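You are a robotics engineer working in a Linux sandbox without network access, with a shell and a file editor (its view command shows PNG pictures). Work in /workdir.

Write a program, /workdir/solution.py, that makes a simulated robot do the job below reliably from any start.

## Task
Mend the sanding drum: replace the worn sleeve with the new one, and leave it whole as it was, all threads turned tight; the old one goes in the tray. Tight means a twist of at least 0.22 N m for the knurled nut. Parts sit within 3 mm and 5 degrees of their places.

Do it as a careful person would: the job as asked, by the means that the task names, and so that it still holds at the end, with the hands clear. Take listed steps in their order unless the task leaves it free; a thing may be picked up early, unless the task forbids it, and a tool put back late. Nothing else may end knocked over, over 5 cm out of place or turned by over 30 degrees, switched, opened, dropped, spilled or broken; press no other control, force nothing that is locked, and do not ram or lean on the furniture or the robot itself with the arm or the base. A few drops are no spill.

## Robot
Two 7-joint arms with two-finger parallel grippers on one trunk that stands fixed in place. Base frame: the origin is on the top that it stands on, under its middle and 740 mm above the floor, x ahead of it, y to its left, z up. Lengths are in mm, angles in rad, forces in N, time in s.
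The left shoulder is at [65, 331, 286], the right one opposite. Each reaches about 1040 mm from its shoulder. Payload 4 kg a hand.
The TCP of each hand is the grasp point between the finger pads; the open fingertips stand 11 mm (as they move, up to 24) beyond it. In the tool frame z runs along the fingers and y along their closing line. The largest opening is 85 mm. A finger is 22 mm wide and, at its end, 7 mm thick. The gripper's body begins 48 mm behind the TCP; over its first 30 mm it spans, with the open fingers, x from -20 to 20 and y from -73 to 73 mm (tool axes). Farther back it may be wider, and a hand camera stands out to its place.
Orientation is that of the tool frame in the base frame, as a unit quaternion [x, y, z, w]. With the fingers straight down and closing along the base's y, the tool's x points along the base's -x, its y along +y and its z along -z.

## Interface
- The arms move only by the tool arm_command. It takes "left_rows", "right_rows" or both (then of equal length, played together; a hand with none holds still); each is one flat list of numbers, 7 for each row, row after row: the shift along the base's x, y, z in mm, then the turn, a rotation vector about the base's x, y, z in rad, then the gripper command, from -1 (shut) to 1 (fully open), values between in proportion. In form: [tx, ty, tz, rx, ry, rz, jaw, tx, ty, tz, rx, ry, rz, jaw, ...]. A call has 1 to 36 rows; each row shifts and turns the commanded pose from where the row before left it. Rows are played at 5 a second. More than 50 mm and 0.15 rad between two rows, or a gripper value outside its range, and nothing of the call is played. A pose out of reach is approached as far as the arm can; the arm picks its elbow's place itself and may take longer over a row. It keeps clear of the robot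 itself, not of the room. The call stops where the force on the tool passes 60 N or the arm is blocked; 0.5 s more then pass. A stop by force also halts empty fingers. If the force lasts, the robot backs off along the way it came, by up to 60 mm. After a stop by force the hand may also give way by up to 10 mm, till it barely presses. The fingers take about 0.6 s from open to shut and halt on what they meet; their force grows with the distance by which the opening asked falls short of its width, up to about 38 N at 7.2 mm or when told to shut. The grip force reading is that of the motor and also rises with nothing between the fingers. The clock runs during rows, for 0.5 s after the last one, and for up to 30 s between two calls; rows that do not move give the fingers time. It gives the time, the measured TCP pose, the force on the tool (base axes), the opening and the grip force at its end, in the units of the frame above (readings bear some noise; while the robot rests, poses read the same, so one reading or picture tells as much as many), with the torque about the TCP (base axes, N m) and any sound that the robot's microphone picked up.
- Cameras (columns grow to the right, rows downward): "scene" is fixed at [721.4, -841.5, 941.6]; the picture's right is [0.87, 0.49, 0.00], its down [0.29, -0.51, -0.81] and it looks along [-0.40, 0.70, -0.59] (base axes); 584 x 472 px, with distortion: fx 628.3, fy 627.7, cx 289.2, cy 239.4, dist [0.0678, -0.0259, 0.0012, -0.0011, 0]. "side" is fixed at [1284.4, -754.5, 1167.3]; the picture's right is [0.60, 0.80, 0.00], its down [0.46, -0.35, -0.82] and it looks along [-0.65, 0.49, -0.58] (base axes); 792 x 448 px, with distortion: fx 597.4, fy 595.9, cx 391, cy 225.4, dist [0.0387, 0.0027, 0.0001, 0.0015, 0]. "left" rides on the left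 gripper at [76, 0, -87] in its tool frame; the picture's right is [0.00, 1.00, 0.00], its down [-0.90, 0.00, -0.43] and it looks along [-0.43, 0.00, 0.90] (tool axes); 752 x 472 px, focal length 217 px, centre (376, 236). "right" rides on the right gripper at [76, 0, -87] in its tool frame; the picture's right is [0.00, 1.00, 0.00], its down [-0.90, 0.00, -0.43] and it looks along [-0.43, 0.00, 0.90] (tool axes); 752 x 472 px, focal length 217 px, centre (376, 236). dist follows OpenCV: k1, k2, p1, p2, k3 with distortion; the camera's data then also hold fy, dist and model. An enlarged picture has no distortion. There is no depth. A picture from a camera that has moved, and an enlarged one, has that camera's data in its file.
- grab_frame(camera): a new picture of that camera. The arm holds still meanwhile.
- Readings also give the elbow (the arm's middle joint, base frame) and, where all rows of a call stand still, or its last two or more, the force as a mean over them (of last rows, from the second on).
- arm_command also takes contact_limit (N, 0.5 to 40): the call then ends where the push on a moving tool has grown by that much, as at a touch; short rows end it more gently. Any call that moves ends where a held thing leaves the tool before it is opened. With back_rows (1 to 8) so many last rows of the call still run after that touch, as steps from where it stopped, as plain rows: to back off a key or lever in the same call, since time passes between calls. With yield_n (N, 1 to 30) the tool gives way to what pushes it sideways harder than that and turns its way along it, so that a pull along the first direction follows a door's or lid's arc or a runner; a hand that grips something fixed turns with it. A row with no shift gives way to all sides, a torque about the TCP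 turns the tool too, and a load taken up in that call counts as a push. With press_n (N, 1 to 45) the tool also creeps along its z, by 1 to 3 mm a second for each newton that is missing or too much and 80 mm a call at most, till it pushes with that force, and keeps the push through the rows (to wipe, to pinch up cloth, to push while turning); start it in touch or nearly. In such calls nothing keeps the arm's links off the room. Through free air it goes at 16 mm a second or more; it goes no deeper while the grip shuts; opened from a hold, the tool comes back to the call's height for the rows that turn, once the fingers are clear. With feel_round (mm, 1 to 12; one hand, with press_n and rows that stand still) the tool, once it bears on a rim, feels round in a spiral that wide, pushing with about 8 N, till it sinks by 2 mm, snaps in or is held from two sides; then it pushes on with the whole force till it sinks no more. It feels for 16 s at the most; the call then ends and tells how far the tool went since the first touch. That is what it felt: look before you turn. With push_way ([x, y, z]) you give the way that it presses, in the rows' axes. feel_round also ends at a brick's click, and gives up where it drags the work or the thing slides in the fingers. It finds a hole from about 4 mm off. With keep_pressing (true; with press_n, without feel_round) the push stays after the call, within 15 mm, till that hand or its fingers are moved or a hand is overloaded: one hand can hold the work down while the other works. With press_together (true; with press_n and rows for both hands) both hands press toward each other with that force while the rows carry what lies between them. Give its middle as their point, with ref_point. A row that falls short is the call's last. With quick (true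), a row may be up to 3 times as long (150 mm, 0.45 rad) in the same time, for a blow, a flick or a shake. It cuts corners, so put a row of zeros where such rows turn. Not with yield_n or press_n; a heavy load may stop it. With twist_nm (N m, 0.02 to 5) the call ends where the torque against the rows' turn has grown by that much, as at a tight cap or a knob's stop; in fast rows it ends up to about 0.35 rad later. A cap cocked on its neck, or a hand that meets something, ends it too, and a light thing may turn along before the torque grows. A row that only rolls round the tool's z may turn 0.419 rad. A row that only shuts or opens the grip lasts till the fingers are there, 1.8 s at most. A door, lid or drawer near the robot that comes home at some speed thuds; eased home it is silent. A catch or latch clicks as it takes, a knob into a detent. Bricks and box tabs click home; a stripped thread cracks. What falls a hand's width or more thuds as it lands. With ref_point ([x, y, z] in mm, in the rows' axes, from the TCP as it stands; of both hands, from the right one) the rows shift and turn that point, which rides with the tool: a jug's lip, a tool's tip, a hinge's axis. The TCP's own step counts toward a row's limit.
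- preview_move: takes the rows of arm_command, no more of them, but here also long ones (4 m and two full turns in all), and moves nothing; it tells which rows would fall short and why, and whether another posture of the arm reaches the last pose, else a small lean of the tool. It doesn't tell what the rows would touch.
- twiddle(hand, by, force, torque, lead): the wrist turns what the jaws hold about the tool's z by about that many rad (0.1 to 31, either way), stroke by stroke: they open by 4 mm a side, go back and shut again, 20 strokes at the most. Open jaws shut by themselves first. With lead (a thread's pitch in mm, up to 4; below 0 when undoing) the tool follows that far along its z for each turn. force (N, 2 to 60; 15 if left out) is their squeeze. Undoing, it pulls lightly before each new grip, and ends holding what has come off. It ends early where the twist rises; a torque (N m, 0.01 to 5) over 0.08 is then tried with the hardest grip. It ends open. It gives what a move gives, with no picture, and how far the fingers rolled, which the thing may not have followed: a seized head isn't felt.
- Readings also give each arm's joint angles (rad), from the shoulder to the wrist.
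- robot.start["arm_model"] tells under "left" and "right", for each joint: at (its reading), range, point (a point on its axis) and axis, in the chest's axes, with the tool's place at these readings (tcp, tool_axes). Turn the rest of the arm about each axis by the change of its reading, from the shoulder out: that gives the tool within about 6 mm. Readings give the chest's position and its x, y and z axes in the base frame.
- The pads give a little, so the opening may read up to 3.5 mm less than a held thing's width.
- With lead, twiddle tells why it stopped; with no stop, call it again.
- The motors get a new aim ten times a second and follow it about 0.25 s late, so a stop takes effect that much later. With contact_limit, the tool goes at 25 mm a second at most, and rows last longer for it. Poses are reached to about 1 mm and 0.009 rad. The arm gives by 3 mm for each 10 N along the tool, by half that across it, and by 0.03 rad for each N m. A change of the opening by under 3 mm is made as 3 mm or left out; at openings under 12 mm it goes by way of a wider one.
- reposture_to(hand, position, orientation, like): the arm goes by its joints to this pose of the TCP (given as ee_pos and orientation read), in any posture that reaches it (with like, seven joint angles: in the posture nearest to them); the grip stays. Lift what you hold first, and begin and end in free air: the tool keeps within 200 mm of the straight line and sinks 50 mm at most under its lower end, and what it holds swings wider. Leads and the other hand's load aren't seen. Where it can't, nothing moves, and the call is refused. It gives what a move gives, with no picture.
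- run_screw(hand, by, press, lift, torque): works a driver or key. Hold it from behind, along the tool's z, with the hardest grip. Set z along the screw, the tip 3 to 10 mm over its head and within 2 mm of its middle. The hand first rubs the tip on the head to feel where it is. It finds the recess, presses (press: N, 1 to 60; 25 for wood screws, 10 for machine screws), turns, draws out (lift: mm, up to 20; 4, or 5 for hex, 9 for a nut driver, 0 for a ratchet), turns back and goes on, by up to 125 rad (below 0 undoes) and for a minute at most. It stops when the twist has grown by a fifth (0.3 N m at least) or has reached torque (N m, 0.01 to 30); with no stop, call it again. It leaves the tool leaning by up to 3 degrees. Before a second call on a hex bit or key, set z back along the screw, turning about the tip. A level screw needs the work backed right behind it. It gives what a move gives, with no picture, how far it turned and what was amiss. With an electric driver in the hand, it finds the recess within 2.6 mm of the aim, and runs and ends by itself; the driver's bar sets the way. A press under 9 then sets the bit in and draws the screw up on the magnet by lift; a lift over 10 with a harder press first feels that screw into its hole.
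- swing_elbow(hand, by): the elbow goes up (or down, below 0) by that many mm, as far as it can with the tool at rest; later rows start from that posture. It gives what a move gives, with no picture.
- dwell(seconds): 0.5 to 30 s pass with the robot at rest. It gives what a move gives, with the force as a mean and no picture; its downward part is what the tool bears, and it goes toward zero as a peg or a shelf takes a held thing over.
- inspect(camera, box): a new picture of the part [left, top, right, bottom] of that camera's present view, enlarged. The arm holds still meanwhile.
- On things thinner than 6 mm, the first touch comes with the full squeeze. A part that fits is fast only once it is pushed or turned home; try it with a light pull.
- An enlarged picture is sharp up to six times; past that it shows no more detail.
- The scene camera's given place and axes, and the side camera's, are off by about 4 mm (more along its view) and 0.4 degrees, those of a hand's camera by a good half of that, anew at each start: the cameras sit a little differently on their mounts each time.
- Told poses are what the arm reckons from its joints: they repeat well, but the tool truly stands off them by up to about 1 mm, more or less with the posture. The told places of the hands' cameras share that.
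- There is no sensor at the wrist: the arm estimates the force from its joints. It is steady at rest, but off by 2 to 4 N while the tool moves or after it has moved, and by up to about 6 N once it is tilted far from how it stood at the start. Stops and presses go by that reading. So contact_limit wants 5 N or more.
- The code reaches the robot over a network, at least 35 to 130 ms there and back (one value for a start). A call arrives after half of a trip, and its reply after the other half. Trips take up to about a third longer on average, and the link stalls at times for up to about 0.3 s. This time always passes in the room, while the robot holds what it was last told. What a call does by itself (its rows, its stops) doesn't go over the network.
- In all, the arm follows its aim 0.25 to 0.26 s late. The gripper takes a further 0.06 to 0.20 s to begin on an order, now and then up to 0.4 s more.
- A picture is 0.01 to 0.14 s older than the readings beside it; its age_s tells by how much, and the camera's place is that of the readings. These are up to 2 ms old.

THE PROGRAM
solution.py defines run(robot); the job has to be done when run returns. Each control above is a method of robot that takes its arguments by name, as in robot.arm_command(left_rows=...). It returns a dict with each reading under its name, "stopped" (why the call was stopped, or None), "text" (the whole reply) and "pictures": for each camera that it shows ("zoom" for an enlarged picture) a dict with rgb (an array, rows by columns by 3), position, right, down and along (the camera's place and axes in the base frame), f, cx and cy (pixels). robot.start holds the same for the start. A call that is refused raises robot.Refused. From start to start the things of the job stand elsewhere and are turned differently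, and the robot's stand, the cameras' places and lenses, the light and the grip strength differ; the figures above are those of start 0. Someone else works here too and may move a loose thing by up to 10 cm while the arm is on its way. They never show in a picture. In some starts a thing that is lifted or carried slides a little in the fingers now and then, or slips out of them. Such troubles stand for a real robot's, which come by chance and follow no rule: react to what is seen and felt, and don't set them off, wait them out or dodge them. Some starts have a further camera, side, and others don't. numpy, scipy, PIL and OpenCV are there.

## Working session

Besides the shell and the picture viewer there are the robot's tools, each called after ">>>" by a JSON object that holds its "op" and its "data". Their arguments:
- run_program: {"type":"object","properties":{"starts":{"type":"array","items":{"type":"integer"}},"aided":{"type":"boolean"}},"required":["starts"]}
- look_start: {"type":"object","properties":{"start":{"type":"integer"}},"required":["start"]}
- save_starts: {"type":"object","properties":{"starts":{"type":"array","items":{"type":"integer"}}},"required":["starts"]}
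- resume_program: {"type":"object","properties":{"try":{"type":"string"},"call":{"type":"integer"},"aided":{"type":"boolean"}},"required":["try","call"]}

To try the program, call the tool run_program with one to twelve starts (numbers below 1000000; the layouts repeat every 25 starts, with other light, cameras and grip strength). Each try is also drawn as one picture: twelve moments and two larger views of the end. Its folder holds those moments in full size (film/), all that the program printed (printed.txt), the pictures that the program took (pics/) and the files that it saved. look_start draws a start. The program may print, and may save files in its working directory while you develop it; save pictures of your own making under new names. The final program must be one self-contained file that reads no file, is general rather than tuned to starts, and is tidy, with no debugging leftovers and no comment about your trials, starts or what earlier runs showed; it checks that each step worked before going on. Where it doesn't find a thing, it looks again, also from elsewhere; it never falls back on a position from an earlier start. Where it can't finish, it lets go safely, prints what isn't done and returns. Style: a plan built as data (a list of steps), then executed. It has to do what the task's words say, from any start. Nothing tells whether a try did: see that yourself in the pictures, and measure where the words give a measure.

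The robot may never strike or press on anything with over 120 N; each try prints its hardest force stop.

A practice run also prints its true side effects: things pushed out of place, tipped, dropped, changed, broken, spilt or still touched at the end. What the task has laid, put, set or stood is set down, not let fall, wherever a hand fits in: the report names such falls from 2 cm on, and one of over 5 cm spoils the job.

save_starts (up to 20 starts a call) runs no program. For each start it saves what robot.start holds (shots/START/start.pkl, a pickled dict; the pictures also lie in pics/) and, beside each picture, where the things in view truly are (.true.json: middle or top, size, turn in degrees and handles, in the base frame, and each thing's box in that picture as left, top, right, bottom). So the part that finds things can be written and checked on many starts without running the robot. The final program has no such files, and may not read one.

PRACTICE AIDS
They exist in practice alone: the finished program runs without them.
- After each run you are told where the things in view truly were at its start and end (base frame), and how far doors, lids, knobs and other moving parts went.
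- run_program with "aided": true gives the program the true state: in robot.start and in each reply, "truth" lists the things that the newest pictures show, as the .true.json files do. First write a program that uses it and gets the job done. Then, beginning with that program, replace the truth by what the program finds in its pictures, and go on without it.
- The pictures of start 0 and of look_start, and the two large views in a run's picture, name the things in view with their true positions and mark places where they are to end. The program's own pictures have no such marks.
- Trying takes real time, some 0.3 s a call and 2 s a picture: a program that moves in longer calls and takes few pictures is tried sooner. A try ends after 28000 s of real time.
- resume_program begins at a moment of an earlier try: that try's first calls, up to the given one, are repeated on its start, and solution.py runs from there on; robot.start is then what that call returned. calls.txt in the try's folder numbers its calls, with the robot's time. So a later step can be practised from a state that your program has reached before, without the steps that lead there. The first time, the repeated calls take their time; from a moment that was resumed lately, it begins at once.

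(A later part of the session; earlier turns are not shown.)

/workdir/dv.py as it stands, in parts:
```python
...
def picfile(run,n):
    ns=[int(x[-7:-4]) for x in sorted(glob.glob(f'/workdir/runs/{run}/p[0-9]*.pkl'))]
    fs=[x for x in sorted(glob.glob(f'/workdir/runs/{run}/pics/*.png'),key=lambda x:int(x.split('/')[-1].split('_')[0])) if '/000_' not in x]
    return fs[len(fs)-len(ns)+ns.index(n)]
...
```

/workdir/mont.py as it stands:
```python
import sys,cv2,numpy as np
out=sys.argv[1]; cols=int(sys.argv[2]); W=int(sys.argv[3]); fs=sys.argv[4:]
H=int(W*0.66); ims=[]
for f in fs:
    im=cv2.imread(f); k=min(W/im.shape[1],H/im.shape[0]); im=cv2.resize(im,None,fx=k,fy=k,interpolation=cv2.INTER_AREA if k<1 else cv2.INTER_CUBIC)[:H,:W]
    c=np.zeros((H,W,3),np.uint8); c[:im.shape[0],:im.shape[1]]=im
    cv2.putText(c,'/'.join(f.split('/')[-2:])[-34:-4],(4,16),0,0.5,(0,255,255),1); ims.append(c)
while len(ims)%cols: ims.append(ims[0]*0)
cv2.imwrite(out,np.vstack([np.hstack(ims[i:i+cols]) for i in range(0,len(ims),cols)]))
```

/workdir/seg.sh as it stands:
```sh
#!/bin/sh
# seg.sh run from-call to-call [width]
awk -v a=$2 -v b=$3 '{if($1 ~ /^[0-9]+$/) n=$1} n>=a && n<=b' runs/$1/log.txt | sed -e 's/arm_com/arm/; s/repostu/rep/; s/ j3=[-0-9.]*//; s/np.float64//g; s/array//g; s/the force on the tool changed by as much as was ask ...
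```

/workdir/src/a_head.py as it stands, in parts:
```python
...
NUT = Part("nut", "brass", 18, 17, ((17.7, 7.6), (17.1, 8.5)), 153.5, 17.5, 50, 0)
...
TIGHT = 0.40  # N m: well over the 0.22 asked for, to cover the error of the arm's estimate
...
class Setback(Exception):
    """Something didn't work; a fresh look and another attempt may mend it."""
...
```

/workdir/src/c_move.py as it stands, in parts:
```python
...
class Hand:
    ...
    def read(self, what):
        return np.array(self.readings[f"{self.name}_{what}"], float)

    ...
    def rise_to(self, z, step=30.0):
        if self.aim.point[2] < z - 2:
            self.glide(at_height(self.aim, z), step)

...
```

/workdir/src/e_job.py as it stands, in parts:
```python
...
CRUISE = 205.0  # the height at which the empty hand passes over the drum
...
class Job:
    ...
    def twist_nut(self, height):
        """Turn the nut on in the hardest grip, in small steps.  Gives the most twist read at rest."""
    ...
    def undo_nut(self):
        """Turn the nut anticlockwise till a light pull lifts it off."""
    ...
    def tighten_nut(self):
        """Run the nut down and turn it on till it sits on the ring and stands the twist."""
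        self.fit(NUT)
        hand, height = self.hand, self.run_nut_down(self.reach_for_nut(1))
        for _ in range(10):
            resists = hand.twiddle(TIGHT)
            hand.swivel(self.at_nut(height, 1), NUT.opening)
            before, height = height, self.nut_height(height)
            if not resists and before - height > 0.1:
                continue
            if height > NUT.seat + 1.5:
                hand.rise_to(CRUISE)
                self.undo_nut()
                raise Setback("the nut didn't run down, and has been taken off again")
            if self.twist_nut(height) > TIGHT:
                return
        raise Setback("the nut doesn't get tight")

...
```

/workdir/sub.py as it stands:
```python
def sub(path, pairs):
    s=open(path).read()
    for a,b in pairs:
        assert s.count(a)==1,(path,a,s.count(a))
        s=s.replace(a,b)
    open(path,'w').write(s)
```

```bash
cd /workdir; grep -o "^ *[0-9]* \|('guide ring', [^)]*)\|## Setback.*" runs/036_start71/log.txt | grep -B1 "guide\|Setback" | grep -v '^--' | paste - - | cut -c1-120; grep -h "< twist" runs/036_*/log.txt | cut -c14-19 | tr '\n' ' '; grep -c "  ! " runs/036_*/log.txt | tr '\n' ' ' | sed 's/runs.036_//g; s/.log.txt//g'; grep -h "  ! " runs/036_*/log.txt | cut -c1-150
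```

```text
   3 	('guide ring', [150.0, 180.0, 139.0], 0, '')
  67 	## Setback while trying to set the nut aside: the right hand lost its load.
  85 	('guide ring', [180.0, 61.0, 185.0], 0, '')
  90 	('guide ring', [180.0, 60.0, 6.0], 0, '')
 142 	('guide ring', [179.0, 60.0, 6.0], 0, '')
 145 	## Setback while trying to put the ring back: the right hand lost its load.
 149 	('guide ring', [175.0, 61.0, 6.0], 0, '')
 165 	## Setback while trying to put the ring back: the right hand lost its load.
 168 	('guide ring', [150.0, 189.0, 161.0], 69, '')
 192 	('guide ring', [220.0, 59.0, 189.0], 88, '')
 206 	('guide ring', [220.0, 60.0, 6.0], 0, '')
        	## Setback while trying to put the ring back: the ring had fallen over, and has been stood up again.
 224 	('guide ring', [149.0, 179.0, 185.0], 0, '')
 229 	('guide ring', [150.0, 180.0, 139.0], 0, '')
 0.78   0.67   0.78   0.68   0.69   0.72   0.74   0.799  0.7 c  0.539  0.040  0.64   0.659 start53:4 start54:0 start62:0 start63:0 start64:0 start65:0 start66:0 start67:0 start68:0 start69:0 start70:0 start71:0    ! reposture_to was refused: it found no way there; nothing moved
   ! left hand would fall short: row 2, 3, 4 (row 2: the arm would meet the other arm; short by 12.0 mm and 0.052 rad; no clear posture reaches the la
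   ! reposture_to was refused: it found no way there; nothing moved
   ! left hand would fall short: row 1, 2, 3, 4 (row 1: the arm would meet the other arm; short by 9.0 mm and 0.035 rad; another posture of the arm re
```

```bash
cd /workdir && for r in runs/025_* runs/026_*; do grep -n "('guide ring', [^)]*, 1[78][0-9])" $r/log.txt | head -3 | sed -e "s#^#$r #" | cut -c1-140; done | head -20; grep -B3 -A3 "< twist_nut 0.04" runs/036_*/log.txt | cut -c1-170; grep -l "< twist_nut 0.04" runs/036_*/log.txt
```

```text
runs/025_start0 342: 225 inspect right [('guide ring', [241.0, 180.0, 6.0], 180)]
runs/025_start0 372: 239 inspect right [('guide ring', [240.0, 179.0, 6.0], 180)]
runs/025_start0 379: 243 inspect right [('guide ring', [149.0, 81.0, 185.0], 180)]
runs/025_start1 437: 277 inspect right [('guide ring', [242.0, 79.0, 6.0], 180)]
runs/025_start1 467: 291 inspect right [('guide ring', [243.0, 79.0, 6.0], 180)]
runs/025_start1 474: 295 inspect right [('guide ring', [149.0, 181.0, 185.0], 180)]
runs/025_start12 409: 259 inspect right [('guide ring', [242.0, 180.0, 6.0], 180)]
runs/025_start12 418: 265 inspect right [('guide ring', [150.0, 79.0, 185.0], 180)]
runs/025_start12 425: 270 inspect right [('guide ring', [150.0, 80.0, 139.0], 180)]
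runs/025_start13 379: 246 inspect right [('guide ring', [262.0, 161.0, 6.0], 180), ('leaflet', [340.0, 30.0, 133.0], 0)]
runs/025_start13 417: 265 inspect right [('guide ring', [50.0, 190.0, 185.0], 180)]
runs/025_start13 424: 270 inspect right [('guide ring', [50.0, 191.0, 139.0], 180)]
runs/025_start14 415: 259 inspect left [('guide ring', [280.0, -81.0, 6.0], 180)]
runs/025_start14 435: 270 inspect left [('guide ring', [280.0, -80.0, 6.0], 180)]
runs/025_start14 443: 275 inspect left [('guide ring', [99.0, -130.0, 185.0], 180)]
runs/025_start2 390: 250 inspect right [('guide ring', [248.0, 81.0, 6.0], 180)]
runs/025_start2 410: 261 inspect right [('guide ring', [248.0, 80.0, 6.0], 180)]
runs/025_start2 420: 266 grab_frame right [('guide ring', [248.0, 75.0, 6.0], 180)]
runs/026_start14 416: 264 inspect left [('guide ring', [300.0, -79.0, 6.0], 180)]
runs/026_start14 436: 275 inspect left [('guide ring', [299.0, -79.0, 6.0], 180)]
runs/036_start70/log.txt- 235 t=408.9 arm_com l p=[  99.7 -130.   170.6] yaw=-8 tilt=0.4 w=35.6 g=31.0 F=[1.0, -0.3, -3.9] Tz=0.09 j3=0.7  
runs/036_start70/log.txt- 236 t=409.7 arm_com l p=[  99.7 -130.   170.6] yaw=-11 tilt=0.4 w=35.6 g=30.6 F=[1.1, -1.8, -4.4] Tz=0.06 j3=0.7  
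runs/036_start70/log.txt- 237 t=413.1 arm_com l p=[  99.5 -129.3  171.3] yaw=57 tilt=0.3 w=50.8 g=0.0 F=[1.2, 1.1, 1.6] Tz=0.11 j3=1.1  
runs/036_start70/log.txt:  < twist_nut 0.04000000000000001 cpu 0.1
runs/036_start70/log.txt- 238 t=436.1 twiddle l p=[ 100.3 -130.2  169.9] yaw=14 tilt=0.3 w=54.5 g=0.0 F=[0.2, -2.4, 1.3] Tz=0.1 j3=0.3 {'by': 2.0, 'force': 20, 'torque': 
runs/036_start70/log.txt- 239 t=437.9 arm_com l p=[ 100.  -129.7  172. ] yaw=57 tilt=0.2 w=50.4 g=0.1 F=[0.3, -1.9, 1.5] Tz=-0.09 j3=0.9  
runs/036_start70/log.txt- 240 inspect left [('knurled nut', [100.0, -130.0, 153.0], 0, -87.0)]
runs/036_start70/log.txt
```

```bash
cd /workdir && cat > t7.py <<'EOF'
exec(open('/workdir/dv.py').read())
fs=[picfile('025_start12',n) for n in (259,265,270)]+[picfile('036_start71',n) for n in (206,224,229)]
fs+= [picfile('025_start13',n) for n in (246,265,270)]
os.system('python mont.py m.png 3 480 '+' '.join(fs))
EOF
python t7.py; ./seg.sh 036_start70 208 216 200 | sed 's/{.*}//'
```

```text
 208 t=364.1 arm l p=[ 100. -130.1 171. ] yaw=-57 tilt=0.2 w=35.1 g=7.6 F=[1.0, -1.4, 1.7] Tz=0.1 
 209 t=366.8 arm l p=[ 99. -130.2 171.5] yaw=57 tilt=0.3 w=50.0 g=0.1 F=[1.9, -0.1, 2.5] Tz=-0.02 
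 210 t=369.3 arm l p=[ 99.8 -130.1 170.5] yaw=-57 tilt=0.1 w=35.6 g=9.2 F=[-0.1, 0.5, 1.8] Tz=0.01 
 211 t=372.2 arm l p=[ 99.1 -130.2 170.9] yaw=57 tilt=0.1 w=50.4 g=0.0 F=[1.1, 0.9, 1.3] Tz=0.06 
 212 inspect left [('knurled nut', [100.0, -130.0, 155.0], 0, 178.0)]
 fit nut: [ 99.59 -129.96 153.81] d=[ 0.1 -0.04 -0.44] tilt=[0. 0.] share=0.91
 213 t=387.6 twiddle l p=[ 100. -130.2 170.2] yaw=-56 tilt=0.3 w=54.0 g=0.0 F=[1.1, -1.1, 1.4] Tz=0.29  ['fingers rolled: 2.007', 'strokes: 2']
 214 t=390.1 arm l p=[ 99.3 -130.1 171.2] yaw=57 tilt=0.2 w=50.0 g=0.1 F=[-0.9, -1.2, 1.7] Tz=0.21 
 215 inspect left [('knurled nut', [100.0, -130.0, 154.0], 0, 64.0)]
 fit nut: [ 99.55 -129.94 153.73] d=[ 0.06 -0.02 -0.07] tilt=[0. 0.] share=0.92
 > twist_nut
 216 t=392.2 arm l p=[ 99.9 -130.7 171.5] yaw=57 tilt=0.2 w=35.6 g=31.3 F=[0.5, -3.3, 1.2] Tz=0.2 
```

View /workdir/m.png

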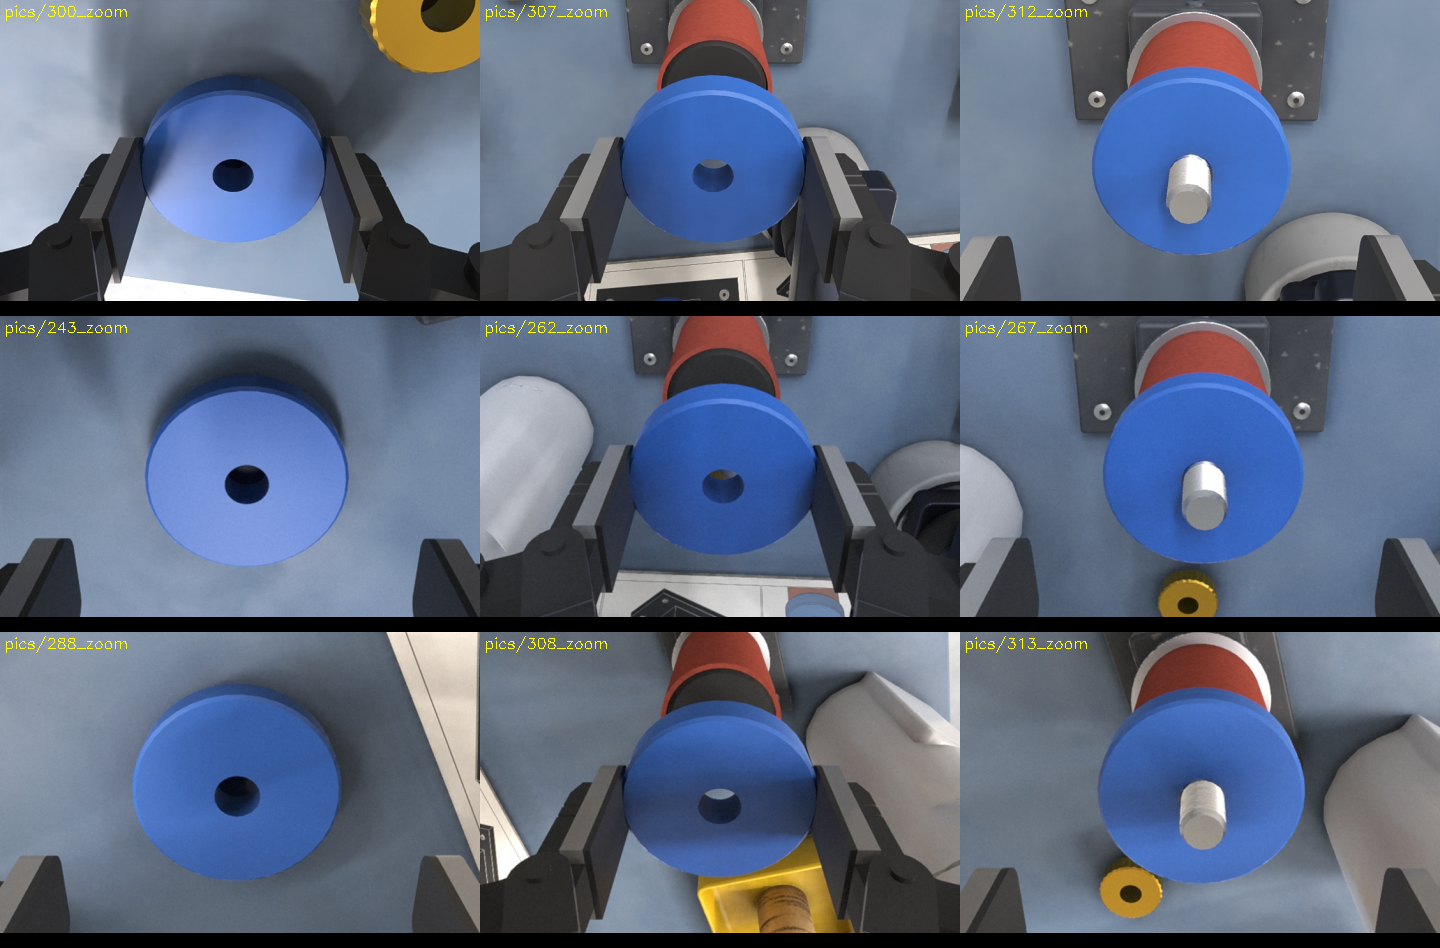

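```bash
cd /workdir && python - <<'EOF'
from sub import sub
sub('src/e_job.py', [
('''            if not resists and before - height > 0.1:
                continue
            if height > NUT.seat + 1.5:
                hand.rise_to(CRUISE)
                self.undo_nut()
                raise Setback("the nut didn't run down, and has been taken off again")
            if self.twist_nut(height) > TIGHT:
                return
''','''            if height < NUT.seat + 1.5:
                if resists and self.twist_nut(height) > TIGHT:
                    return
            elif resists or before - height < 0.1:
                hand.rise_to(CRUISE)
                self.undo_nut()
                raise Setback("the nut didn't run down, and has been taken off again")
''')])
EOF
./build.sh
```

```text
1611 solution.py
```

>>> {"op": "run_program", "data": {"starts": [72,73,74,75,76,77,78,79,80,81,82,83], "aided": true}}

```text
start 72: the program ran to its end; ended at 495 s after 250 calls; force stops 0; side effects: none; picture: runs/037_start72/film.png
truly, at the start (base frame, mm): new sleeve middle [183.0, 301.0, 37.0], turned -15.0 degrees; guide ring middle [100.0, 130.0, 139.0], turned 90.0 degrees; knurled nut middle [100.0, 130.0, 153.0], turned 90.0 degrees; worn sleeve middle [100.0, 130.0, 95.0], turned 90.0 degrees; tray top [90.0, -140.0, 4.0], turned 90.0 degrees; tray middle [90.0, -140.0, 20.0], turned 90.0 degrees
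truly, at the end (base frame, mm): new sleeve middle [100.0, 129.0, 95.0], turned -14.0 degrees; guide ring middle [100.0, 130.0, 139.0], turned 94.0 degrees; knurled nut middle [100.0, 130.0, 153.0], turned 152.0 degrees; worn sleeve middle [88.0, -133.0, 41.0], turned 120.0 degrees; tray top [90.0, -140.0, 4.0], turned 90.0 degrees; tray middle [90.0, -140.0, 20.0], turned 90.0 degrees

start 73: the program ran to its end; ended at 472 s after 270 calls; force stops 0; side effects: none; picture: runs/037_start73/film.png
truly, at the start (base frame, mm): new sleeve middle [155.0, 30.0, 37.0], turned 105.0 degrees; guide ring middle [100.0, 130.0, 139.0], turned 90.0 degrees; knurled nut middle [100.0, 130.0, 153.0], turned 90.0 degrees; worn sleeve middle [100.0, 130.0, 95.0], turned 90.0 degrees; tray top [90.0, -140.0, 4.0], turned 90.0 degrees
truly, at the end (base frame, mm): new sleeve middle [100.0, 130.0, 95.0], turned 131.0 degrees; guide ring middle [100.0, 130.0, 139.0], turned 168.0 degrees; knurled nut middle [100.0, 130.0, 153.0], turned 29.0 degrees; worn sleeve middle [88.0, -136.0, 41.0], turned 120.0 degrees; tray top [90.0, -140.0, 4.0], turned 90.0 degrees; tray middle [90.0, -140.0, 20.0], turned 90.0 degrees
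Setback while trying to undo the nut: the right hand lost its load.

start 74: the program ran to its end; ended at 448 s after 248 calls; force stops 0; side effects: none; picture: runs/037_start74/film.png
truly, at the start (base frame, mm): new sleeve middle [172.0, 251.0, 37.0], turned 82.0 degrees; guide ring middle [100.0, 130.0, 139.0], turned 90.0 degrees; knurled nut middle [100.0, 130.0, 153.0], turned 90.0 degrees; worn sleeve middle [100.0, 130.0, 95.0], turned 90.0 degrees; tray top [90.0, -140.0, 4.0], turned 90.0 degrees
truly, at the end (base frame, mm): new sleeve middle [100.0, 130.0, 95.0], turned 81.0 degrees; guide ring middle [100.0, 130.0, 139.0], turned 104.0 degrees; knurled nut middle [100.0, 130.0, 153.0], turned 138.0 degrees; worn sleeve middle [86.0, -138.0, 41.0], turned 135.0 degrees; tray top [90.0, -140.0, 4.0], turned 90.0 degrees; tray middle [90.0, -140.0, 20.0], turned 90.0 degrees

start 75: the program ran to its end; ended at 457 s after 251 calls; force stops 0; side effects: none; picture: runs/037_start75/film.png
truly, at the start (base frame, mm): new sleeve middle [172.0, 237.0, 37.0], turned 87.0 degrees; guide ring middle [150.0, 80.0, 139.0], turned 90.0 degrees; knurled nut middle [150.0, 80.0, 153.0], turned 90.0 degrees; worn sleeve middle [150.0, 80.0, 95.0], turned 90.0 degrees; tray top [140.0, -190.0, 4.0], turned 90.0 degrees
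truly, at the end (base frame, mm): new sleeve middle [150.0, 80.0, 95.0], turned 72.0 degrees; guide ring middle [150.0, 80.0, 139.0], turned 86.0 degrees; knurled nut middle [150.0, 80.0, 153.0], turned 150.0 degrees; worn sleeve middle [140.0, -189.0, 41.0], turned 120.0 degrees; tray top [140.0, -190.0, 4.0], turned 90.0 degrees; tray middle [140.0, -190.0, 20.0], turned 90.0 degrees

start 76: the program ran to its end; ended at 444 s after 257 calls; force stops 0; side effects: none; picture: runs/037_start76/film.png
truly, at the start (base frame, mm): new sleeve middle [225.0, 420.0, 37.0], turned -23.0 degrees; guide ring middle [150.0, 180.0, 139.0], turned 90.0 degrees; knurled nut middle [150.0, 180.0, 153.0], turned 90.0 degrees; worn sleeve middle [150.0, 180.0, 95.0], turned 90.0 degrees; tray top [140.0, -90.0, 4.0], turned 90.0 degrees; tray middle [140.0, -90.0, 20.0], turned 90.0 degrees
truly, at the end (base frame, mm): new sleeve middle [151.0, 180.0, 95.0], turned 37.0 degrees; guide ring middle [150.0, 180.0, 139.0], turned 88.0 degrees; knurled nut middle [150.0, 180.0, 153.0], turned -94.0 degrees; worn sleeve middle [139.0, -88.0, 41.0], turned 65.0 degrees; tray top [140.0, -90.0, 4.0], turned 90.0 degrees; tray middle [140.0, -90.0, 20.0], turned 90.0 degrees
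Setback while trying to set the nut aside: the right hand lost its load.

start 77: the program ran to its end; ended at 435 s after 235 calls; force stops 0; side effects: none; picture: runs/037_start77/film.png
truly, at the start (base frame, mm): new sleeve middle [236.0, 287.0, 37.0], turned -65.0 degrees; guide ring middle [150.0, 180.0, 139.0], turned 90.0 degrees; knurled nut middle [150.0, 180.0, 153.0], turned 90.0 degrees; worn sleeve middle [150.0, 180.0, 95.0], turned 90.0 degrees; tray top [140.0, -90.0, 4.0], turned 90.0 degrees
truly, at the end (base frame, mm): new sleeve middle [150.0, 180.0, 95.0], turned -65.0 degrees; guide ring middle [150.0, 180.0, 139.0], turned 89.0 degrees; knurled nut middle [150.0, 180.0, 153.0], turned 25.0 degrees; worn sleeve middle [137.0, -88.0, 41.0], turned 60.0 degrees; tray top [140.0, -90.0, 4.0], turned 90.0 degrees; tray middle [140.0, -90.0, 20.0], turned 90.0 degrees

start 78: the program ran to its end; ended at 455 s after 260 calls; force stops 0; side effects: none; picture: runs/037_start78/film.png
truly, at the start (base frame, mm): new sleeve middle [194.0, -428.0, 37.0], turned -174.0 degrees; guide ring middle [100.0, -130.0, 139.0], turned -90.0 degrees; knurled nut middle [100.0, -130.0, 153.0], turned -90.0 degrees; worn sleeve middle [100.0, -130.0, 95.0], turned -90.0 degrees; tray top [110.0, 140.0, 4.0], turned -90.0 degrees; leaflet middle [350.0, -245.0, 133.0], turned -87.0 degrees
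truly, at the end (base frame, mm): new sleeve middle [101.0, -130.0, 95.0], turned 102.0 degrees; guide ring middle [100.0, -130.0, 139.0], turned -91.0 degrees; knurled nut middle [100.0, -130.0, 153.0], turned -102.0 degrees; worn sleeve middle [112.0, 141.0, 41.0], turned -120.0 degrees; tray top [110.0, 140.0, 4.0], turned -90.0 degrees; tray middle [110.0, 140.0, 20.0], turned -90.0 degrees; leaflet middle [350.0, -245.0, 133.0], turned -87.0 degrees

start 79: the program ran to its end; ended at 432 s after 238 calls; force stops 0; side effects: none; picture: runs/037_start79/film.png
truly, at the start (base frame, mm): new sleeve middle [227.0, 337.0, 37.0], turned -130.0 degrees; guide ring middle [150.0, 180.0, 139.0], turned 90.0 degrees; knurled nut middle [150.0, 180.0, 153.0], turned 90.0 degrees; worn sleeve middle [150.0, 180.0, 95.0], turned 90.0 degrees; tray top [140.0, -90.0, 4.0], turned 90.0 degrees; tray middle [140.0, -90.0, 20.0], turned 90.0 degrees
truly, at the end (base frame, mm): new sleeve middle [150.0, 180.0, 95.0], turned -101.0 degrees; guide ring middle [150.0, 180.0, 139.0], turned 99.0 degrees; knurled nut middle [150.0, 180.0, 153.0], turned 22.0 degrees; worn sleeve middle [137.0, -91.0, 41.0], turned 120.0 degrees; tray top [140.0, -90.0, 4.0], turned 90.0 degrees; tray middle [140.0, -90.0, 20.0], turned 90.0 degrees

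start 80: the program ran to its end; ended at 473 s after 255 calls; force stops 0; side effects: none; picture: runs/037_start80/film.png
truly, at the start (base frame, mm): new sleeve middle [17.0, 201.0, 37.0], turned 167.0 degrees; guide ring middle [100.0, 130.0, 139.0], turned 90.0 degrees; knurled nut middle [100.0, 130.0, 153.0], turned 90.0 degrees; worn sleeve middle [100.0, 130.0, 95.0], turned 90.0 degrees; tray top [90.0, -140.0, 4.0], turned 90.0 degrees
truly, at the end (base frame, mm): new sleeve middle [100.0, 130.0, 95.0], turned -33.0 degrees; guide ring middle [100.0, 130.0, 139.0], turned 94.0 degrees; knurled nut middle [100.0, 130.0, 153.0], turned 147.0 degrees; worn sleeve middle [85.0, -137.0, 41.0], turned 135.0 degrees; tray top [90.0, -140.0, 4.0], turned 90.0 degrees; tray middle [90.0, -140.0, 20.0], turned 90.0 degrees

start 81: the program ran to its end; ended at 596 s after 377 calls; force stops 0; side effects: none; picture: runs/037_start81/film.png
truly, at the start (base frame, mm): new sleeve middle [167.0, 271.0, 37.0], turned -147.0 degrees; guide ring middle [100.0, 130.0, 139.0], turned 90.0 degrees; knurled nut middle [100.0, 130.0, 153.0], turned 90.0 degrees; worn sleeve middle [100.0, 130.0, 95.0], turned 90.0 degrees; tray top [90.0, -140.0, 4.0], turned 90.0 degrees
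truly, at the end (base frame, mm): new sleeve middle [100.0, 131.0, 95.0], turned -156.0 degrees; guide ring middle [100.0, 130.0, 139.0], turned 68.0 degrees; knurled nut middle [100.0, 130.0, 153.0], turned 51.0 degrees; worn sleeve middle [89.0, -141.0, 41.0], turned 135.0 degrees; tray top [90.0, -140.0, 4.0], turned 90.0 degrees; tray middle [90.0, -140.0, 20.0], turned 90.0 degrees
Setback while trying to set the ring aside: the right hand lost its load.
Setback while trying to put the nut back: the right hand lost its load.
Setback while trying to put the nut back: the nut had fallen over, and has been stood up again.
Setback while trying to put the nut back: the right hand lost its load.
Setback while trying to put the nut back: the right hand lost its load.
Setback while trying to put the nut back: the nut had fallen over, and has been stood up again.

start 82: the program ran to its end; ended at 465 s after 253 calls; force stops 0; side effects: none; picture: runs/037_start82/film.png
truly, at the start (base frame, mm): new sleeve middle [174.0, 213.0, 37.0], turned 0.0 degrees; guide ring middle [100.0, 80.0, 139.0], turned 90.0 degrees; knurled nut middle [100.0, 80.0, 153.0], turned 90.0 degrees; worn sleeve middle [100.0, 80.0, 95.0], turned 90.0 degrees; tray top [90.0, -190.0, 4.0], turned 90.0 degrees
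truly, at the end (base frame, mm): new sleeve middle [100.0, 80.0, 95.0], turned -23.0 degrees; guide ring middle [100.0, 80.0, 139.0], turned 96.0 degrees; knurled nut middle [100.0, 80.0, 153.0], turned -161.0 degrees; worn sleeve middle [88.0, -187.0, 41.0], turned 135.0 degrees; tray top [90.0, -190.0, 4.0], turned 90.0 degrees; tray middle [90.0, -190.0, 20.0], turned 90.0 degrees
Setback while trying to fit the new sleeve: the new sleeve is not where it was expected.

start 83: the program ran to its end; ended at 455 s after 235 calls; force stops 0; side effects: none; picture: runs/037_start83/film.png
truly, at the start (base frame, mm): new sleeve middle [73.0, 155.0, 37.0], turned -11.0 degrees; guide ring middle [150.0, 80.0, 139.0], turned 90.0 degrees; knurled nut middle [150.0, 80.0, 153.0], turned 90.0 degrees; worn sleeve middle [150.0, 80.0, 95.0], turned 90.0 degrees; tray top [140.0, -190.0, 4.0], turned 90.0 degrees
truly, at the end (base frame, mm): new sleeve middle [151.0, 80.0, 95.0], turned -12.0 degrees; guide ring middle [150.0, 80.0, 139.0], turned 96.0 degrees; knurled nut middle [150.0, 80.0, 153.0], turned 81.0 degrees; worn sleeve middle [138.0, -191.0, 41.0], turned 120.0 degrees; tray top [140.0, -190.0, 4.0], turned 90.0 degrees; tray middle [140.0, -190.0, 20.0], turned 90.0 degrees
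```

>>> {"op": "run_program", "data": {"starts": [84,85,86,87,88,89,90,91,92,93,94,95], "aided": true}}

```text
start 84: the program ran to its end; ended at 525 s after 304 calls; force stops 0; side effects: none; picture: runs/038_start84/film.png
truly, at the start (base frame, mm): new sleeve middle [202.0, 336.0, 37.0], turned -33.0 degrees; guide ring middle [150.0, 180.0, 139.0], turned 90.0 degrees; knurled nut middle [150.0, 180.0, 153.0], turned 90.0 degrees; worn sleeve middle [150.0, 180.0, 95.0], turned 90.0 degrees; tray top [140.0, -90.0, 4.0], turned 90.0 degrees; tray middle [140.0, -90.0, 20.0], turned 90.0 degrees
truly, at the end (base frame, mm): new sleeve middle [150.0, 180.0, 95.0], turned -73.0 degrees; guide ring middle [150.0, 180.0, 139.0], turned 78.0 degrees; knurled nut middle [150.0, 180.0, 153.0], turned 30.0 degrees; worn sleeve middle [138.0, -89.0, 41.0], turned 60.0 degrees; tray top [140.0, -90.0, 4.0], turned 90.0 degrees; tray middle [140.0, -90.0, 20.0], turned 90.0 degrees
Setback while trying to fit the new sleeve: the right hand lost its load.
Setback while trying to fit the new sleeve: the new sleeve had fallen over, and has been stood up again.

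start 85: the program ran to its end; ended at 453 s after 236 calls; force stops 0; side effects: none; picture: runs/038_start85/film.png
truly, at the start (base frame, mm): new sleeve middle [189.0, -306.0, 37.0], turned -60.0 degrees; guide ring middle [100.0, -130.0, 139.0], turned -90.0 degrees; knurled nut middle [100.0, -130.0, 153.0], turned -90.0 degrees; worn sleeve middle [100.0, -130.0, 95.0], turned -90.0 degrees; tray top [110.0, 140.0, 4.0], turned -90.0 degrees; leaflet middle [351.0, -248.0, 133.0], turned -92.0 degrees
truly, at the end (base frame, mm): new sleeve middle [100.0, -130.0, 95.0], turned -121.0 degrees; guide ring middle [100.0, -130.0, 139.0], turned -74.0 degrees; knurled nut middle [100.0, -130.0, 153.0], turned -127.0 degrees; worn sleeve middle [108.0, 140.0, 41.0], turned -120.0 degrees; tray top [110.0, 140.0, 4.0], turned -90.0 degrees; tray middle [110.0, 140.0, 20.0], turned -90.0 degrees; leaflet middle [351.0, -248.0, 133.0], turned -92.0 degrees

start 86: the program ran to its end; ended at 433 s after 233 calls; force stops 0; side effects: none; picture: runs/038_start86/film.png
truly, at the start (base frame, mm): new sleeve middle [-2.0, 199.0, 37.0], turned -100.0 degrees; guide ring middle [150.0, 180.0, 139.0], turned 90.0 degrees; knurled nut middle [150.0, 180.0, 153.0], turned 90.0 degrees; worn sleeve middle [150.0, 180.0, 95.0], turned 90.0 degrees; tray top [140.0, -90.0, 4.0], turned 90.0 degrees
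truly, at the end (base frame, mm): new sleeve middle [150.0, 180.0, 95.0], turned -39.0 degrees; guide ring middle [150.0, 180.0, 139.0], turned 84.0 degrees; knurled nut middle [150.0, 180.0, 153.0], turned 152.0 degrees; worn sleeve middle [141.0, -85.0, 41.0], turned 120.0 degrees; tray top [140.0, -90.0, 4.0], turned 90.0 degrees; tray middle [140.0, -90.0, 20.0], turned 90.0 degrees

start 87: the program ran to its end; ended at 541 s after 310 calls; force stops 0; side effects: none; picture: runs/038_start87/film.png
truly, at the start (base frame, mm): new sleeve middle [36.0, 191.0, 37.0], turned -145.0 degrees; guide ring middle [150.0, 80.0, 139.0], turned 90.0 degrees; knurled nut middle [150.0, 80.0, 153.0], turned 90.0 degrees; worn sleeve middle [150.0, 80.0, 95.0], turned 90.0 degrees; tray top [140.0, -190.0, 4.0], turned 90.0 degrees
truly, at the end (base frame, mm): new sleeve middle [151.0, 80.0, 95.0], turned -70.0 degrees; guide ring middle [150.0, 80.0, 139.0], turned 87.0 degrees; knurled nut middle [150.0, 80.0, 153.0], turned -94.0 degrees; worn sleeve middle [140.0, -188.0, 41.0], turned 120.0 degrees; tray top [140.0, -190.0, 4.0], turned 90.0 degrees; tray middle [140.0, -190.0, 20.0], turned 90.0 degrees; leaflet middle [-181.0, -6.0, 133.0], turned 97.0 degrees
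Setback while trying to set the nut aside: the right hand lost its load.
Setback while trying to put the nut back: the right hand lost its load.
Setback while trying to put the nut back: the nut didn't go on.
Setback while trying to put the nut back: the nut is not in its place.

start 88: the program ran to its end; ended at 565 s after 269 calls; force stops 0; side effects: none; picture: runs/038_start88/film.png
truly, at the start (base frame, mm): new sleeve middle [93.0, 91.0, 37.0], turned 18.0 degrees; guide ring middle [49.0, 191.0, 139.0], turned -135.0 degrees; knurled nut middle [49.0, 191.0, 153.0], turned -135.0 degrees; worn sleeve middle [49.0, 191.0, 95.0], turned -135.0 degrees; tray top [247.0, 375.0, 4.0], turned -135.0 degrees; leaflet middle [328.0, 43.0, 133.0], turned -135.0 degrees; tray middle [247.0, 375.0, 20.0], turned -135.0 degrees
truly, at the end (base frame, mm): new sleeve middle [49.0, 191.0, 95.0], turned 47.0 degrees; guide ring middle [50.0, 191.0, 139.0], turned 111.0 degrees; knurled nut middle [49.0, 191.0, 153.0], turned 174.0 degrees; worn sleeve middle [246.0, 380.0, 41.0], turned -75.0 degrees; tray top [247.0, 375.0, 4.0], turned -135.0 degrees; leaflet middle [328.0, 43.0, 133.0], turned -135.0 degrees; tray middle [247.0, 375.0, 20.0], turned -135.0 degrees
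Setback while trying to set the nut aside: the right hand lost its load.

start 89: the program ran to its end; ended at 465 s after 260 calls; force stops 0; side effects: none; picture: runs/038_start89/film.png
truly, at the start (base frame, mm): new sleeve middle [194.0, -181.0, 37.0], turned -123.0 degrees; guide ring middle [100.0, -130.0, 139.0], turned -90.0 degrees; knurled nut middle [100.0, -130.0, 153.0], turned -90.0 degrees; worn sleeve middle [100.0, -130.0, 95.0], turned -90.0 degrees; tray top [110.0, 140.0, 4.0], turned -90.0 degrees; leaflet middle [443.0, -236.0, 133.0], turned -98.0 degrees
truly, at the end (base frame, mm): new sleeve middle [100.0, -130.0, 95.0], turned -124.0 degrees; guide ring middle [100.0, -130.0, 139.0], turned 157.0 degrees; knurled nut middle [100.0, -130.0, 153.0], turned -72.0 degrees; worn sleeve middle [111.0, 136.0, 41.0], turned -120.0 degrees; tray top [110.0, 140.0, 4.0], turned -90.0 degrees; tray middle [110.0, 140.0, 20.0], turned -90.0 degrees
Setback while trying to fit the new sleeve: the nut has moved.

start 90: the program ran to its end; ended at 464 s after 269 calls; force stops 0; side effects: none; picture: runs/038_start90/film.png
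truly, at the start (base frame, mm): new sleeve middle [133.0, 260.0, 37.0], turned 96.0 degrees; guide ring middle [100.0, 130.0, 139.0], turned 90.0 degrees; knurled nut middle [100.0, 130.0, 153.0], turned 90.0 degrees; worn sleeve middle [100.0, 130.0, 95.0], turned 90.0 degrees; tray top [90.0, -140.0, 4.0], turned 90.0 degrees
truly, at the end (base frame, mm): new sleeve middle [100.0, 131.0, 95.0], turned 125.0 degrees; guide ring middle [100.0, 130.0, 139.0], turned 48.0 degrees; knurled nut middle [100.0, 130.0, 153.0], turned 136.0 degrees; worn sleeve middle [90.0, -137.0, 41.0], turned 143.0 degrees; tray top [90.0, -140.0, 4.0], turned 90.0 degrees; tray middle [90.0, -140.0, 20.0], turned 90.0 degrees
Setback while trying to set the nut aside: the right hand lost its load.
Setback while trying to put the ring back: the right hand lost its load.

start 91: the program ran to its end; ended at 421 s after 202 calls; force stops 0; side effects: none; picture: runs/038_start91/film.png
truly, at the start (base frame, mm): new sleeve middle [241.0, 430.0, 37.0], turned -146.0 degrees; guide ring middle [150.0, 180.0, 139.0], turned 90.0 degrees; knurled nut middle [150.0, 180.0, 153.0], turned 90.0 degrees; worn sleeve middle [150.0, 180.0, 95.0], turned 90.0 degrees; tray top [140.0, -90.0, 4.0], turned 90.0 degrees
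truly, at the end (base frame, mm): new sleeve middle [150.0, 180.0, 95.0], turned -72.0 degrees; guide ring middle [150.0, 180.0, 139.0], turned 79.0 degrees; knurled nut middle [-30.0, 341.0, 9.0], turned 33.0 degrees; worn sleeve middle [139.0, -87.0, 41.0], turned 120.0 degrees; tray top [140.0, -90.0, 4.0], turned 90.0 degrees; tray middle [140.0, -90.0, 20.0], turned 90.0 degrees
Setback while trying to set the nut aside: the right hand lost its load.
Setback while trying to put the nut back: the nut was out of reach.
Setback while trying to put the nut back: no free way was found.
Setback while trying to put the nut back: the nut was out of reach.
Setback while trying to put the nut back: the nut was out of reach.
Setback while trying to put the nut back: the nut was out of reach.
Setback while trying to put the nut back: the nut was out of reach.
Setback while trying to put the nut back: the nut was out of reach.
Setback while trying to put the nut back: the nut was out of reach.
Not done: put the nut back; tighten the nut; check the tray and clear the hand away.

start 92: the program ran to its end; ended at 478 s after 250 calls; force stops 0; side effects: none; picture: runs/038_start92/film.png
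truly, at the start (base frame, mm): new sleeve middle [42.0, 176.0, 37.0], turned 106.0 degrees; guide ring middle [150.0, 130.0, 139.0], turned 90.0 degrees; knurled nut middle [150.0, 130.0, 153.0], turned 90.0 degrees; worn sleeve middle [150.0, 130.0, 95.0], turned 90.0 degrees; tray top [140.0, -140.0, 4.0], turned 90.0 degrees; tray middle [140.0, -140.0, 20.0], turned 90.0 degrees
truly, at the end (base frame, mm): new sleeve middle [150.0, 129.0, 95.0], turned 88.0 degrees; guide ring middle [150.0, 130.0, 139.0], turned 76.0 degrees; knurled nut middle [150.0, 130.0, 153.0], turned -177.0 degrees; worn sleeve middle [137.0, -134.0, 41.0], turned 120.0 degrees; tray top [140.0, -140.0, 4.0], turned 90.0 degrees; tray middle [140.0, -140.0, 20.0], turned 90.0 degrees
Setback while trying to set the nut aside: the right hand lost its load.

start 93: the program ran to its end; ended at 453 s after 255 calls; force stops 0; side effects: none; picture: runs/038_start93/film.png
truly, at the start (base frame, mm): new sleeve middle [153.0, 216.0, 37.0], turned -148.0 degrees; guide ring middle [150.0, 80.0, 139.0], turned 90.0 degrees; knurled nut middle [150.0, 80.0, 153.0], turned 90.0 degrees; worn sleeve middle [150.0, 80.0, 95.0], turned 90.0 degrees; tray top [140.0, -190.0, 4.0], turned 90.0 degrees; tray middle [140.0, -190.0, 20.0], turned 90.0 degrees
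truly, at the end (base frame, mm): new sleeve middle [150.0, 79.0, 95.0], turned 148.0 degrees; guide ring middle [150.0, 80.0, 139.0], turned 93.0 degrees; knurled nut middle [150.0, 80.0, 153.0], turned 11.0 degrees; worn sleeve middle [138.0, -189.0, 41.0], turned 120.0 degrees; tray top [140.0, -190.0, 4.0], turned 90.0 degrees; tray middle [140.0, -190.0, 20.0], turned 90.0 degrees
Setback while trying to fit the new sleeve: the new sleeve is not where it was expected.

start 94: the program ran to its end; ended at 446 s after 246 calls; force stops 0; side effects: none; picture: runs/038_start94/film.png
truly, at the start (base frame, mm): new sleeve middle [254.0, 352.0, 37.0], turned -21.0 degrees; guide ring middle [150.0, 180.0, 139.0], turned 90.0 degrees; knurled nut middle [150.0, 180.0, 153.0], turned 90.0 degrees; worn sleeve middle [150.0, 180.0, 95.0], turned 90.0 degrees; tray top [140.0, -90.0, 4.0], turned 90.0 degrees; tray middle [140.0, -90.0, 20.0], turned 90.0 degrees
truly, at the end (base frame, mm): new sleeve middle [150.0, 181.0, 95.0], turned -53.0 degrees; guide ring middle [150.0, 180.0, 139.0], turned 75.0 degrees; knurled nut middle [150.0, 180.0, 153.0], turned 23.0 degrees; worn sleeve middle [139.0, -89.0, 41.0], turned 60.0 degrees; tray top [140.0, -90.0, 4.0], turned 90.0 degrees; tray middle [140.0, -90.0, 20.0], turned 90.0 degrees

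start 95: the program ran to its end; ended at 481 s after 265 calls; force stops 0; side effects: none; picture: runs/038_start95/film.png
truly, at the start (base frame, mm): new sleeve middle [192.0, -307.0, 37.0], turned -57.0 degrees; guide ring middle [100.0, -130.0, 139.0], turned -90.0 degrees; knurled nut middle [100.0, -130.0, 153.0], turned -90.0 degrees; worn sleeve middle [100.0, -130.0, 95.0], turned -90.0 degrees; tray top [110.0, 140.0, 4.0], turned -90.0 degrees; leaflet middle [429.0, -247.0, 133.0], turned -109.0 degrees
truly, at the end (base frame, mm): new sleeve middle [100.0, -130.0, 95.0], turned -101.0 degrees; guide ring middle [100.0, -130.0, 139.0], turned 79.0 degrees; knurled nut middle [100.0, -130.0, 153.0], turned -99.0 degrees; worn sleeve middle [104.0, 136.0, 41.0], turned -120.0 degrees; tray top [110.0, 140.0, 4.0], turned -90.0 degrees; tray middle [110.0, 140.0, 20.0], turned -90.0 degrees
Setback while trying to put the ring back: the ring is not in the fingers.
```

```bash
cd /workdir && ls && wc -l src/*.py && cat build.sh && cat src/a_head.py
```

```text
__pycache__
build.sh
ctx.sh
dev_flip.py
dev_tight.py
dv.py
e1.py
geo.py
m.png
m0.py
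mont.py
off.py
pics
runs
seg.sh
sheet.py
shots
sol_keep.py
solution.py
src
src_v1
src_v2
src_v3
src_v4
start0
stats.py
sub.py
t1.py
t2.out
t2.py
t2b.py
t3.py
t4.py
t5.py
t6.py
t7.py
t_bench.py
t_coarse.py
t_fine.py
t_fine2.py
tab.py
v
xlib.py
  102 src/a_head.py
  274 src/b_see.py
  277 src/c_move.py
  109 src/d_room.py
  764 src/e_job.py
   85 src/z_dev.py
 1611 total
#!/bin/sh
cd /workdir
cat src/[a-e]_*.py > solution.py
[ "$1" = final ] || cat src/z_dev.py >> solution.py
python -m py_compile solution.py && wc -l solution.py
"""Replace the worn sleeve of a sanding drum.

One hand does the work while the other arm stands upright out of its way.
Things are found by their colour in wide pictures and measured by fitting
their outline in enlarged ones.  Units are mm, rad and N, in the base frame.
"""
import contextlib
import itertools
import math
from collections import namedtuple

import cv2
import numpy as np
from scipy.optimize import minimize
from scipy.spatial.transform import Rotation

UP = np.array([0.0, 0.0, 1.0])

# A round part.  profile: (radius, height above its middle) of the rims that make its outline;
# seat: the height of its middle on the drum; grip: from its middle up to the TCP;
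# opening and squeeze: the openings asked for to go round it and to hold it.  A sleeve is
# held lightly, since it would go oval in a hard grip and pinch the loose rubber core.
Part = namedtuple("Part", "name colour radius height profile seat grip opening squeeze")
NUT = Part("nut", "brass", 18, 17, ((17.7, 7.6), (17.1, 8.5)), 153.5, 17.5, 50, 0)
NUT_BORE = NUT._replace(name="nut's bore", profile=((6.33, 8.5),))
KNURL = ((17.7, -5.7), (17.7, 5.7))  # the nut's outline when it stands on its edge
RING = Part("ring", "blue", 29, 12, ((29, -6), (29, 5), (28, 6)), 139, 17, 74, 0)
WORN = Part("worn sleeve", "tan", 26, 74, ((25.6, -37), (25.6, 37)), 95, 29, 74, 48.5)
NEW = WORN._replace(name="new sleeve", colour="red")

FLANGE_TOP = 58.0
CORE_TOP = 133.0
STUD_TOP = 163.0
THREAD_START = 164.0  # the nut's middle where its thread first takes
PITCH = 1.75
STROKE = 2.0  # rad that the nut is turned between two grips
LEAD = PITCH * STROKE / math.tau
LIGHT_SQUEEZE = 32.5  # an opening at which the fingers slip on the nut before it is tight
TIGHT = 0.40  # N m: well over the 0.22 asked for, to cover the error of the arm's estimate
FIRM = 0.65  # N m: the nut is turned no harder than this

TRAY_SIZE = np.array([150.0, 130.0, 40.0])
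TRAY_FLOOR = 4.0

# Bounds of hue (degrees) and saturation, once a camera's colour cast is taken out.
COLOURS = {
    "blue": ((208, 240), (0.45, 1.1)),
    "brass": ((30, 62), (0.33, 1.1)),
    "yellow": ((38, 58), (0.50, 1.1)),
    "red": ((-10, 19), (0.38, 1.1)),
    "tan": ((21, 42), (0.22, 0.74)),
    "bench": ((200, 228), (0.14, 0.40)),
}

Pose = namedtuple("Pose", "centre axis")  # of a thing, in the base frame or in the tool's
Tool = namedtuple("Tool", "point frame")  # the TCP, and the tool's axes as columns


class Setback(Exception):
    """Something didn't work; a fresh look and another attempt may mend it."""


class Refusal(Setback):
    """The robot refused a call, and nothing has moved."""


def unit(vector):
    return np.asarray(vector, float) / np.linalg.norm(vector)


def heading(angle):
    return np.array([math.cos(angle), math.sin(angle), 0.0])


def wrap(angle):
    return (angle + math.pi) % math.tau - math.pi


def turn(rotation_vector):
    return Rotation.from_rotvec(rotation_vector).as_matrix()


def angle_between(a, b):
    return math.acos(np.clip(unit(a) @ unit(b), -1, 1))


def align(a, b):
    """The least rotation that takes the direction a to b."""
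    normal = np.cross(a, b)
    return turn(normal / max(np.linalg.norm(normal), 1e-9) * angle_between(a, b))


def flat_distance(a, b):
    return math.hypot(a[0] - b[0], a[1] - b[1])


def upright(place, z):
    return Pose(np.array([place[0], place[1], z], float), UP)


def is_lying(pose):
    return abs(pose.axis[2]) < 0.5
```

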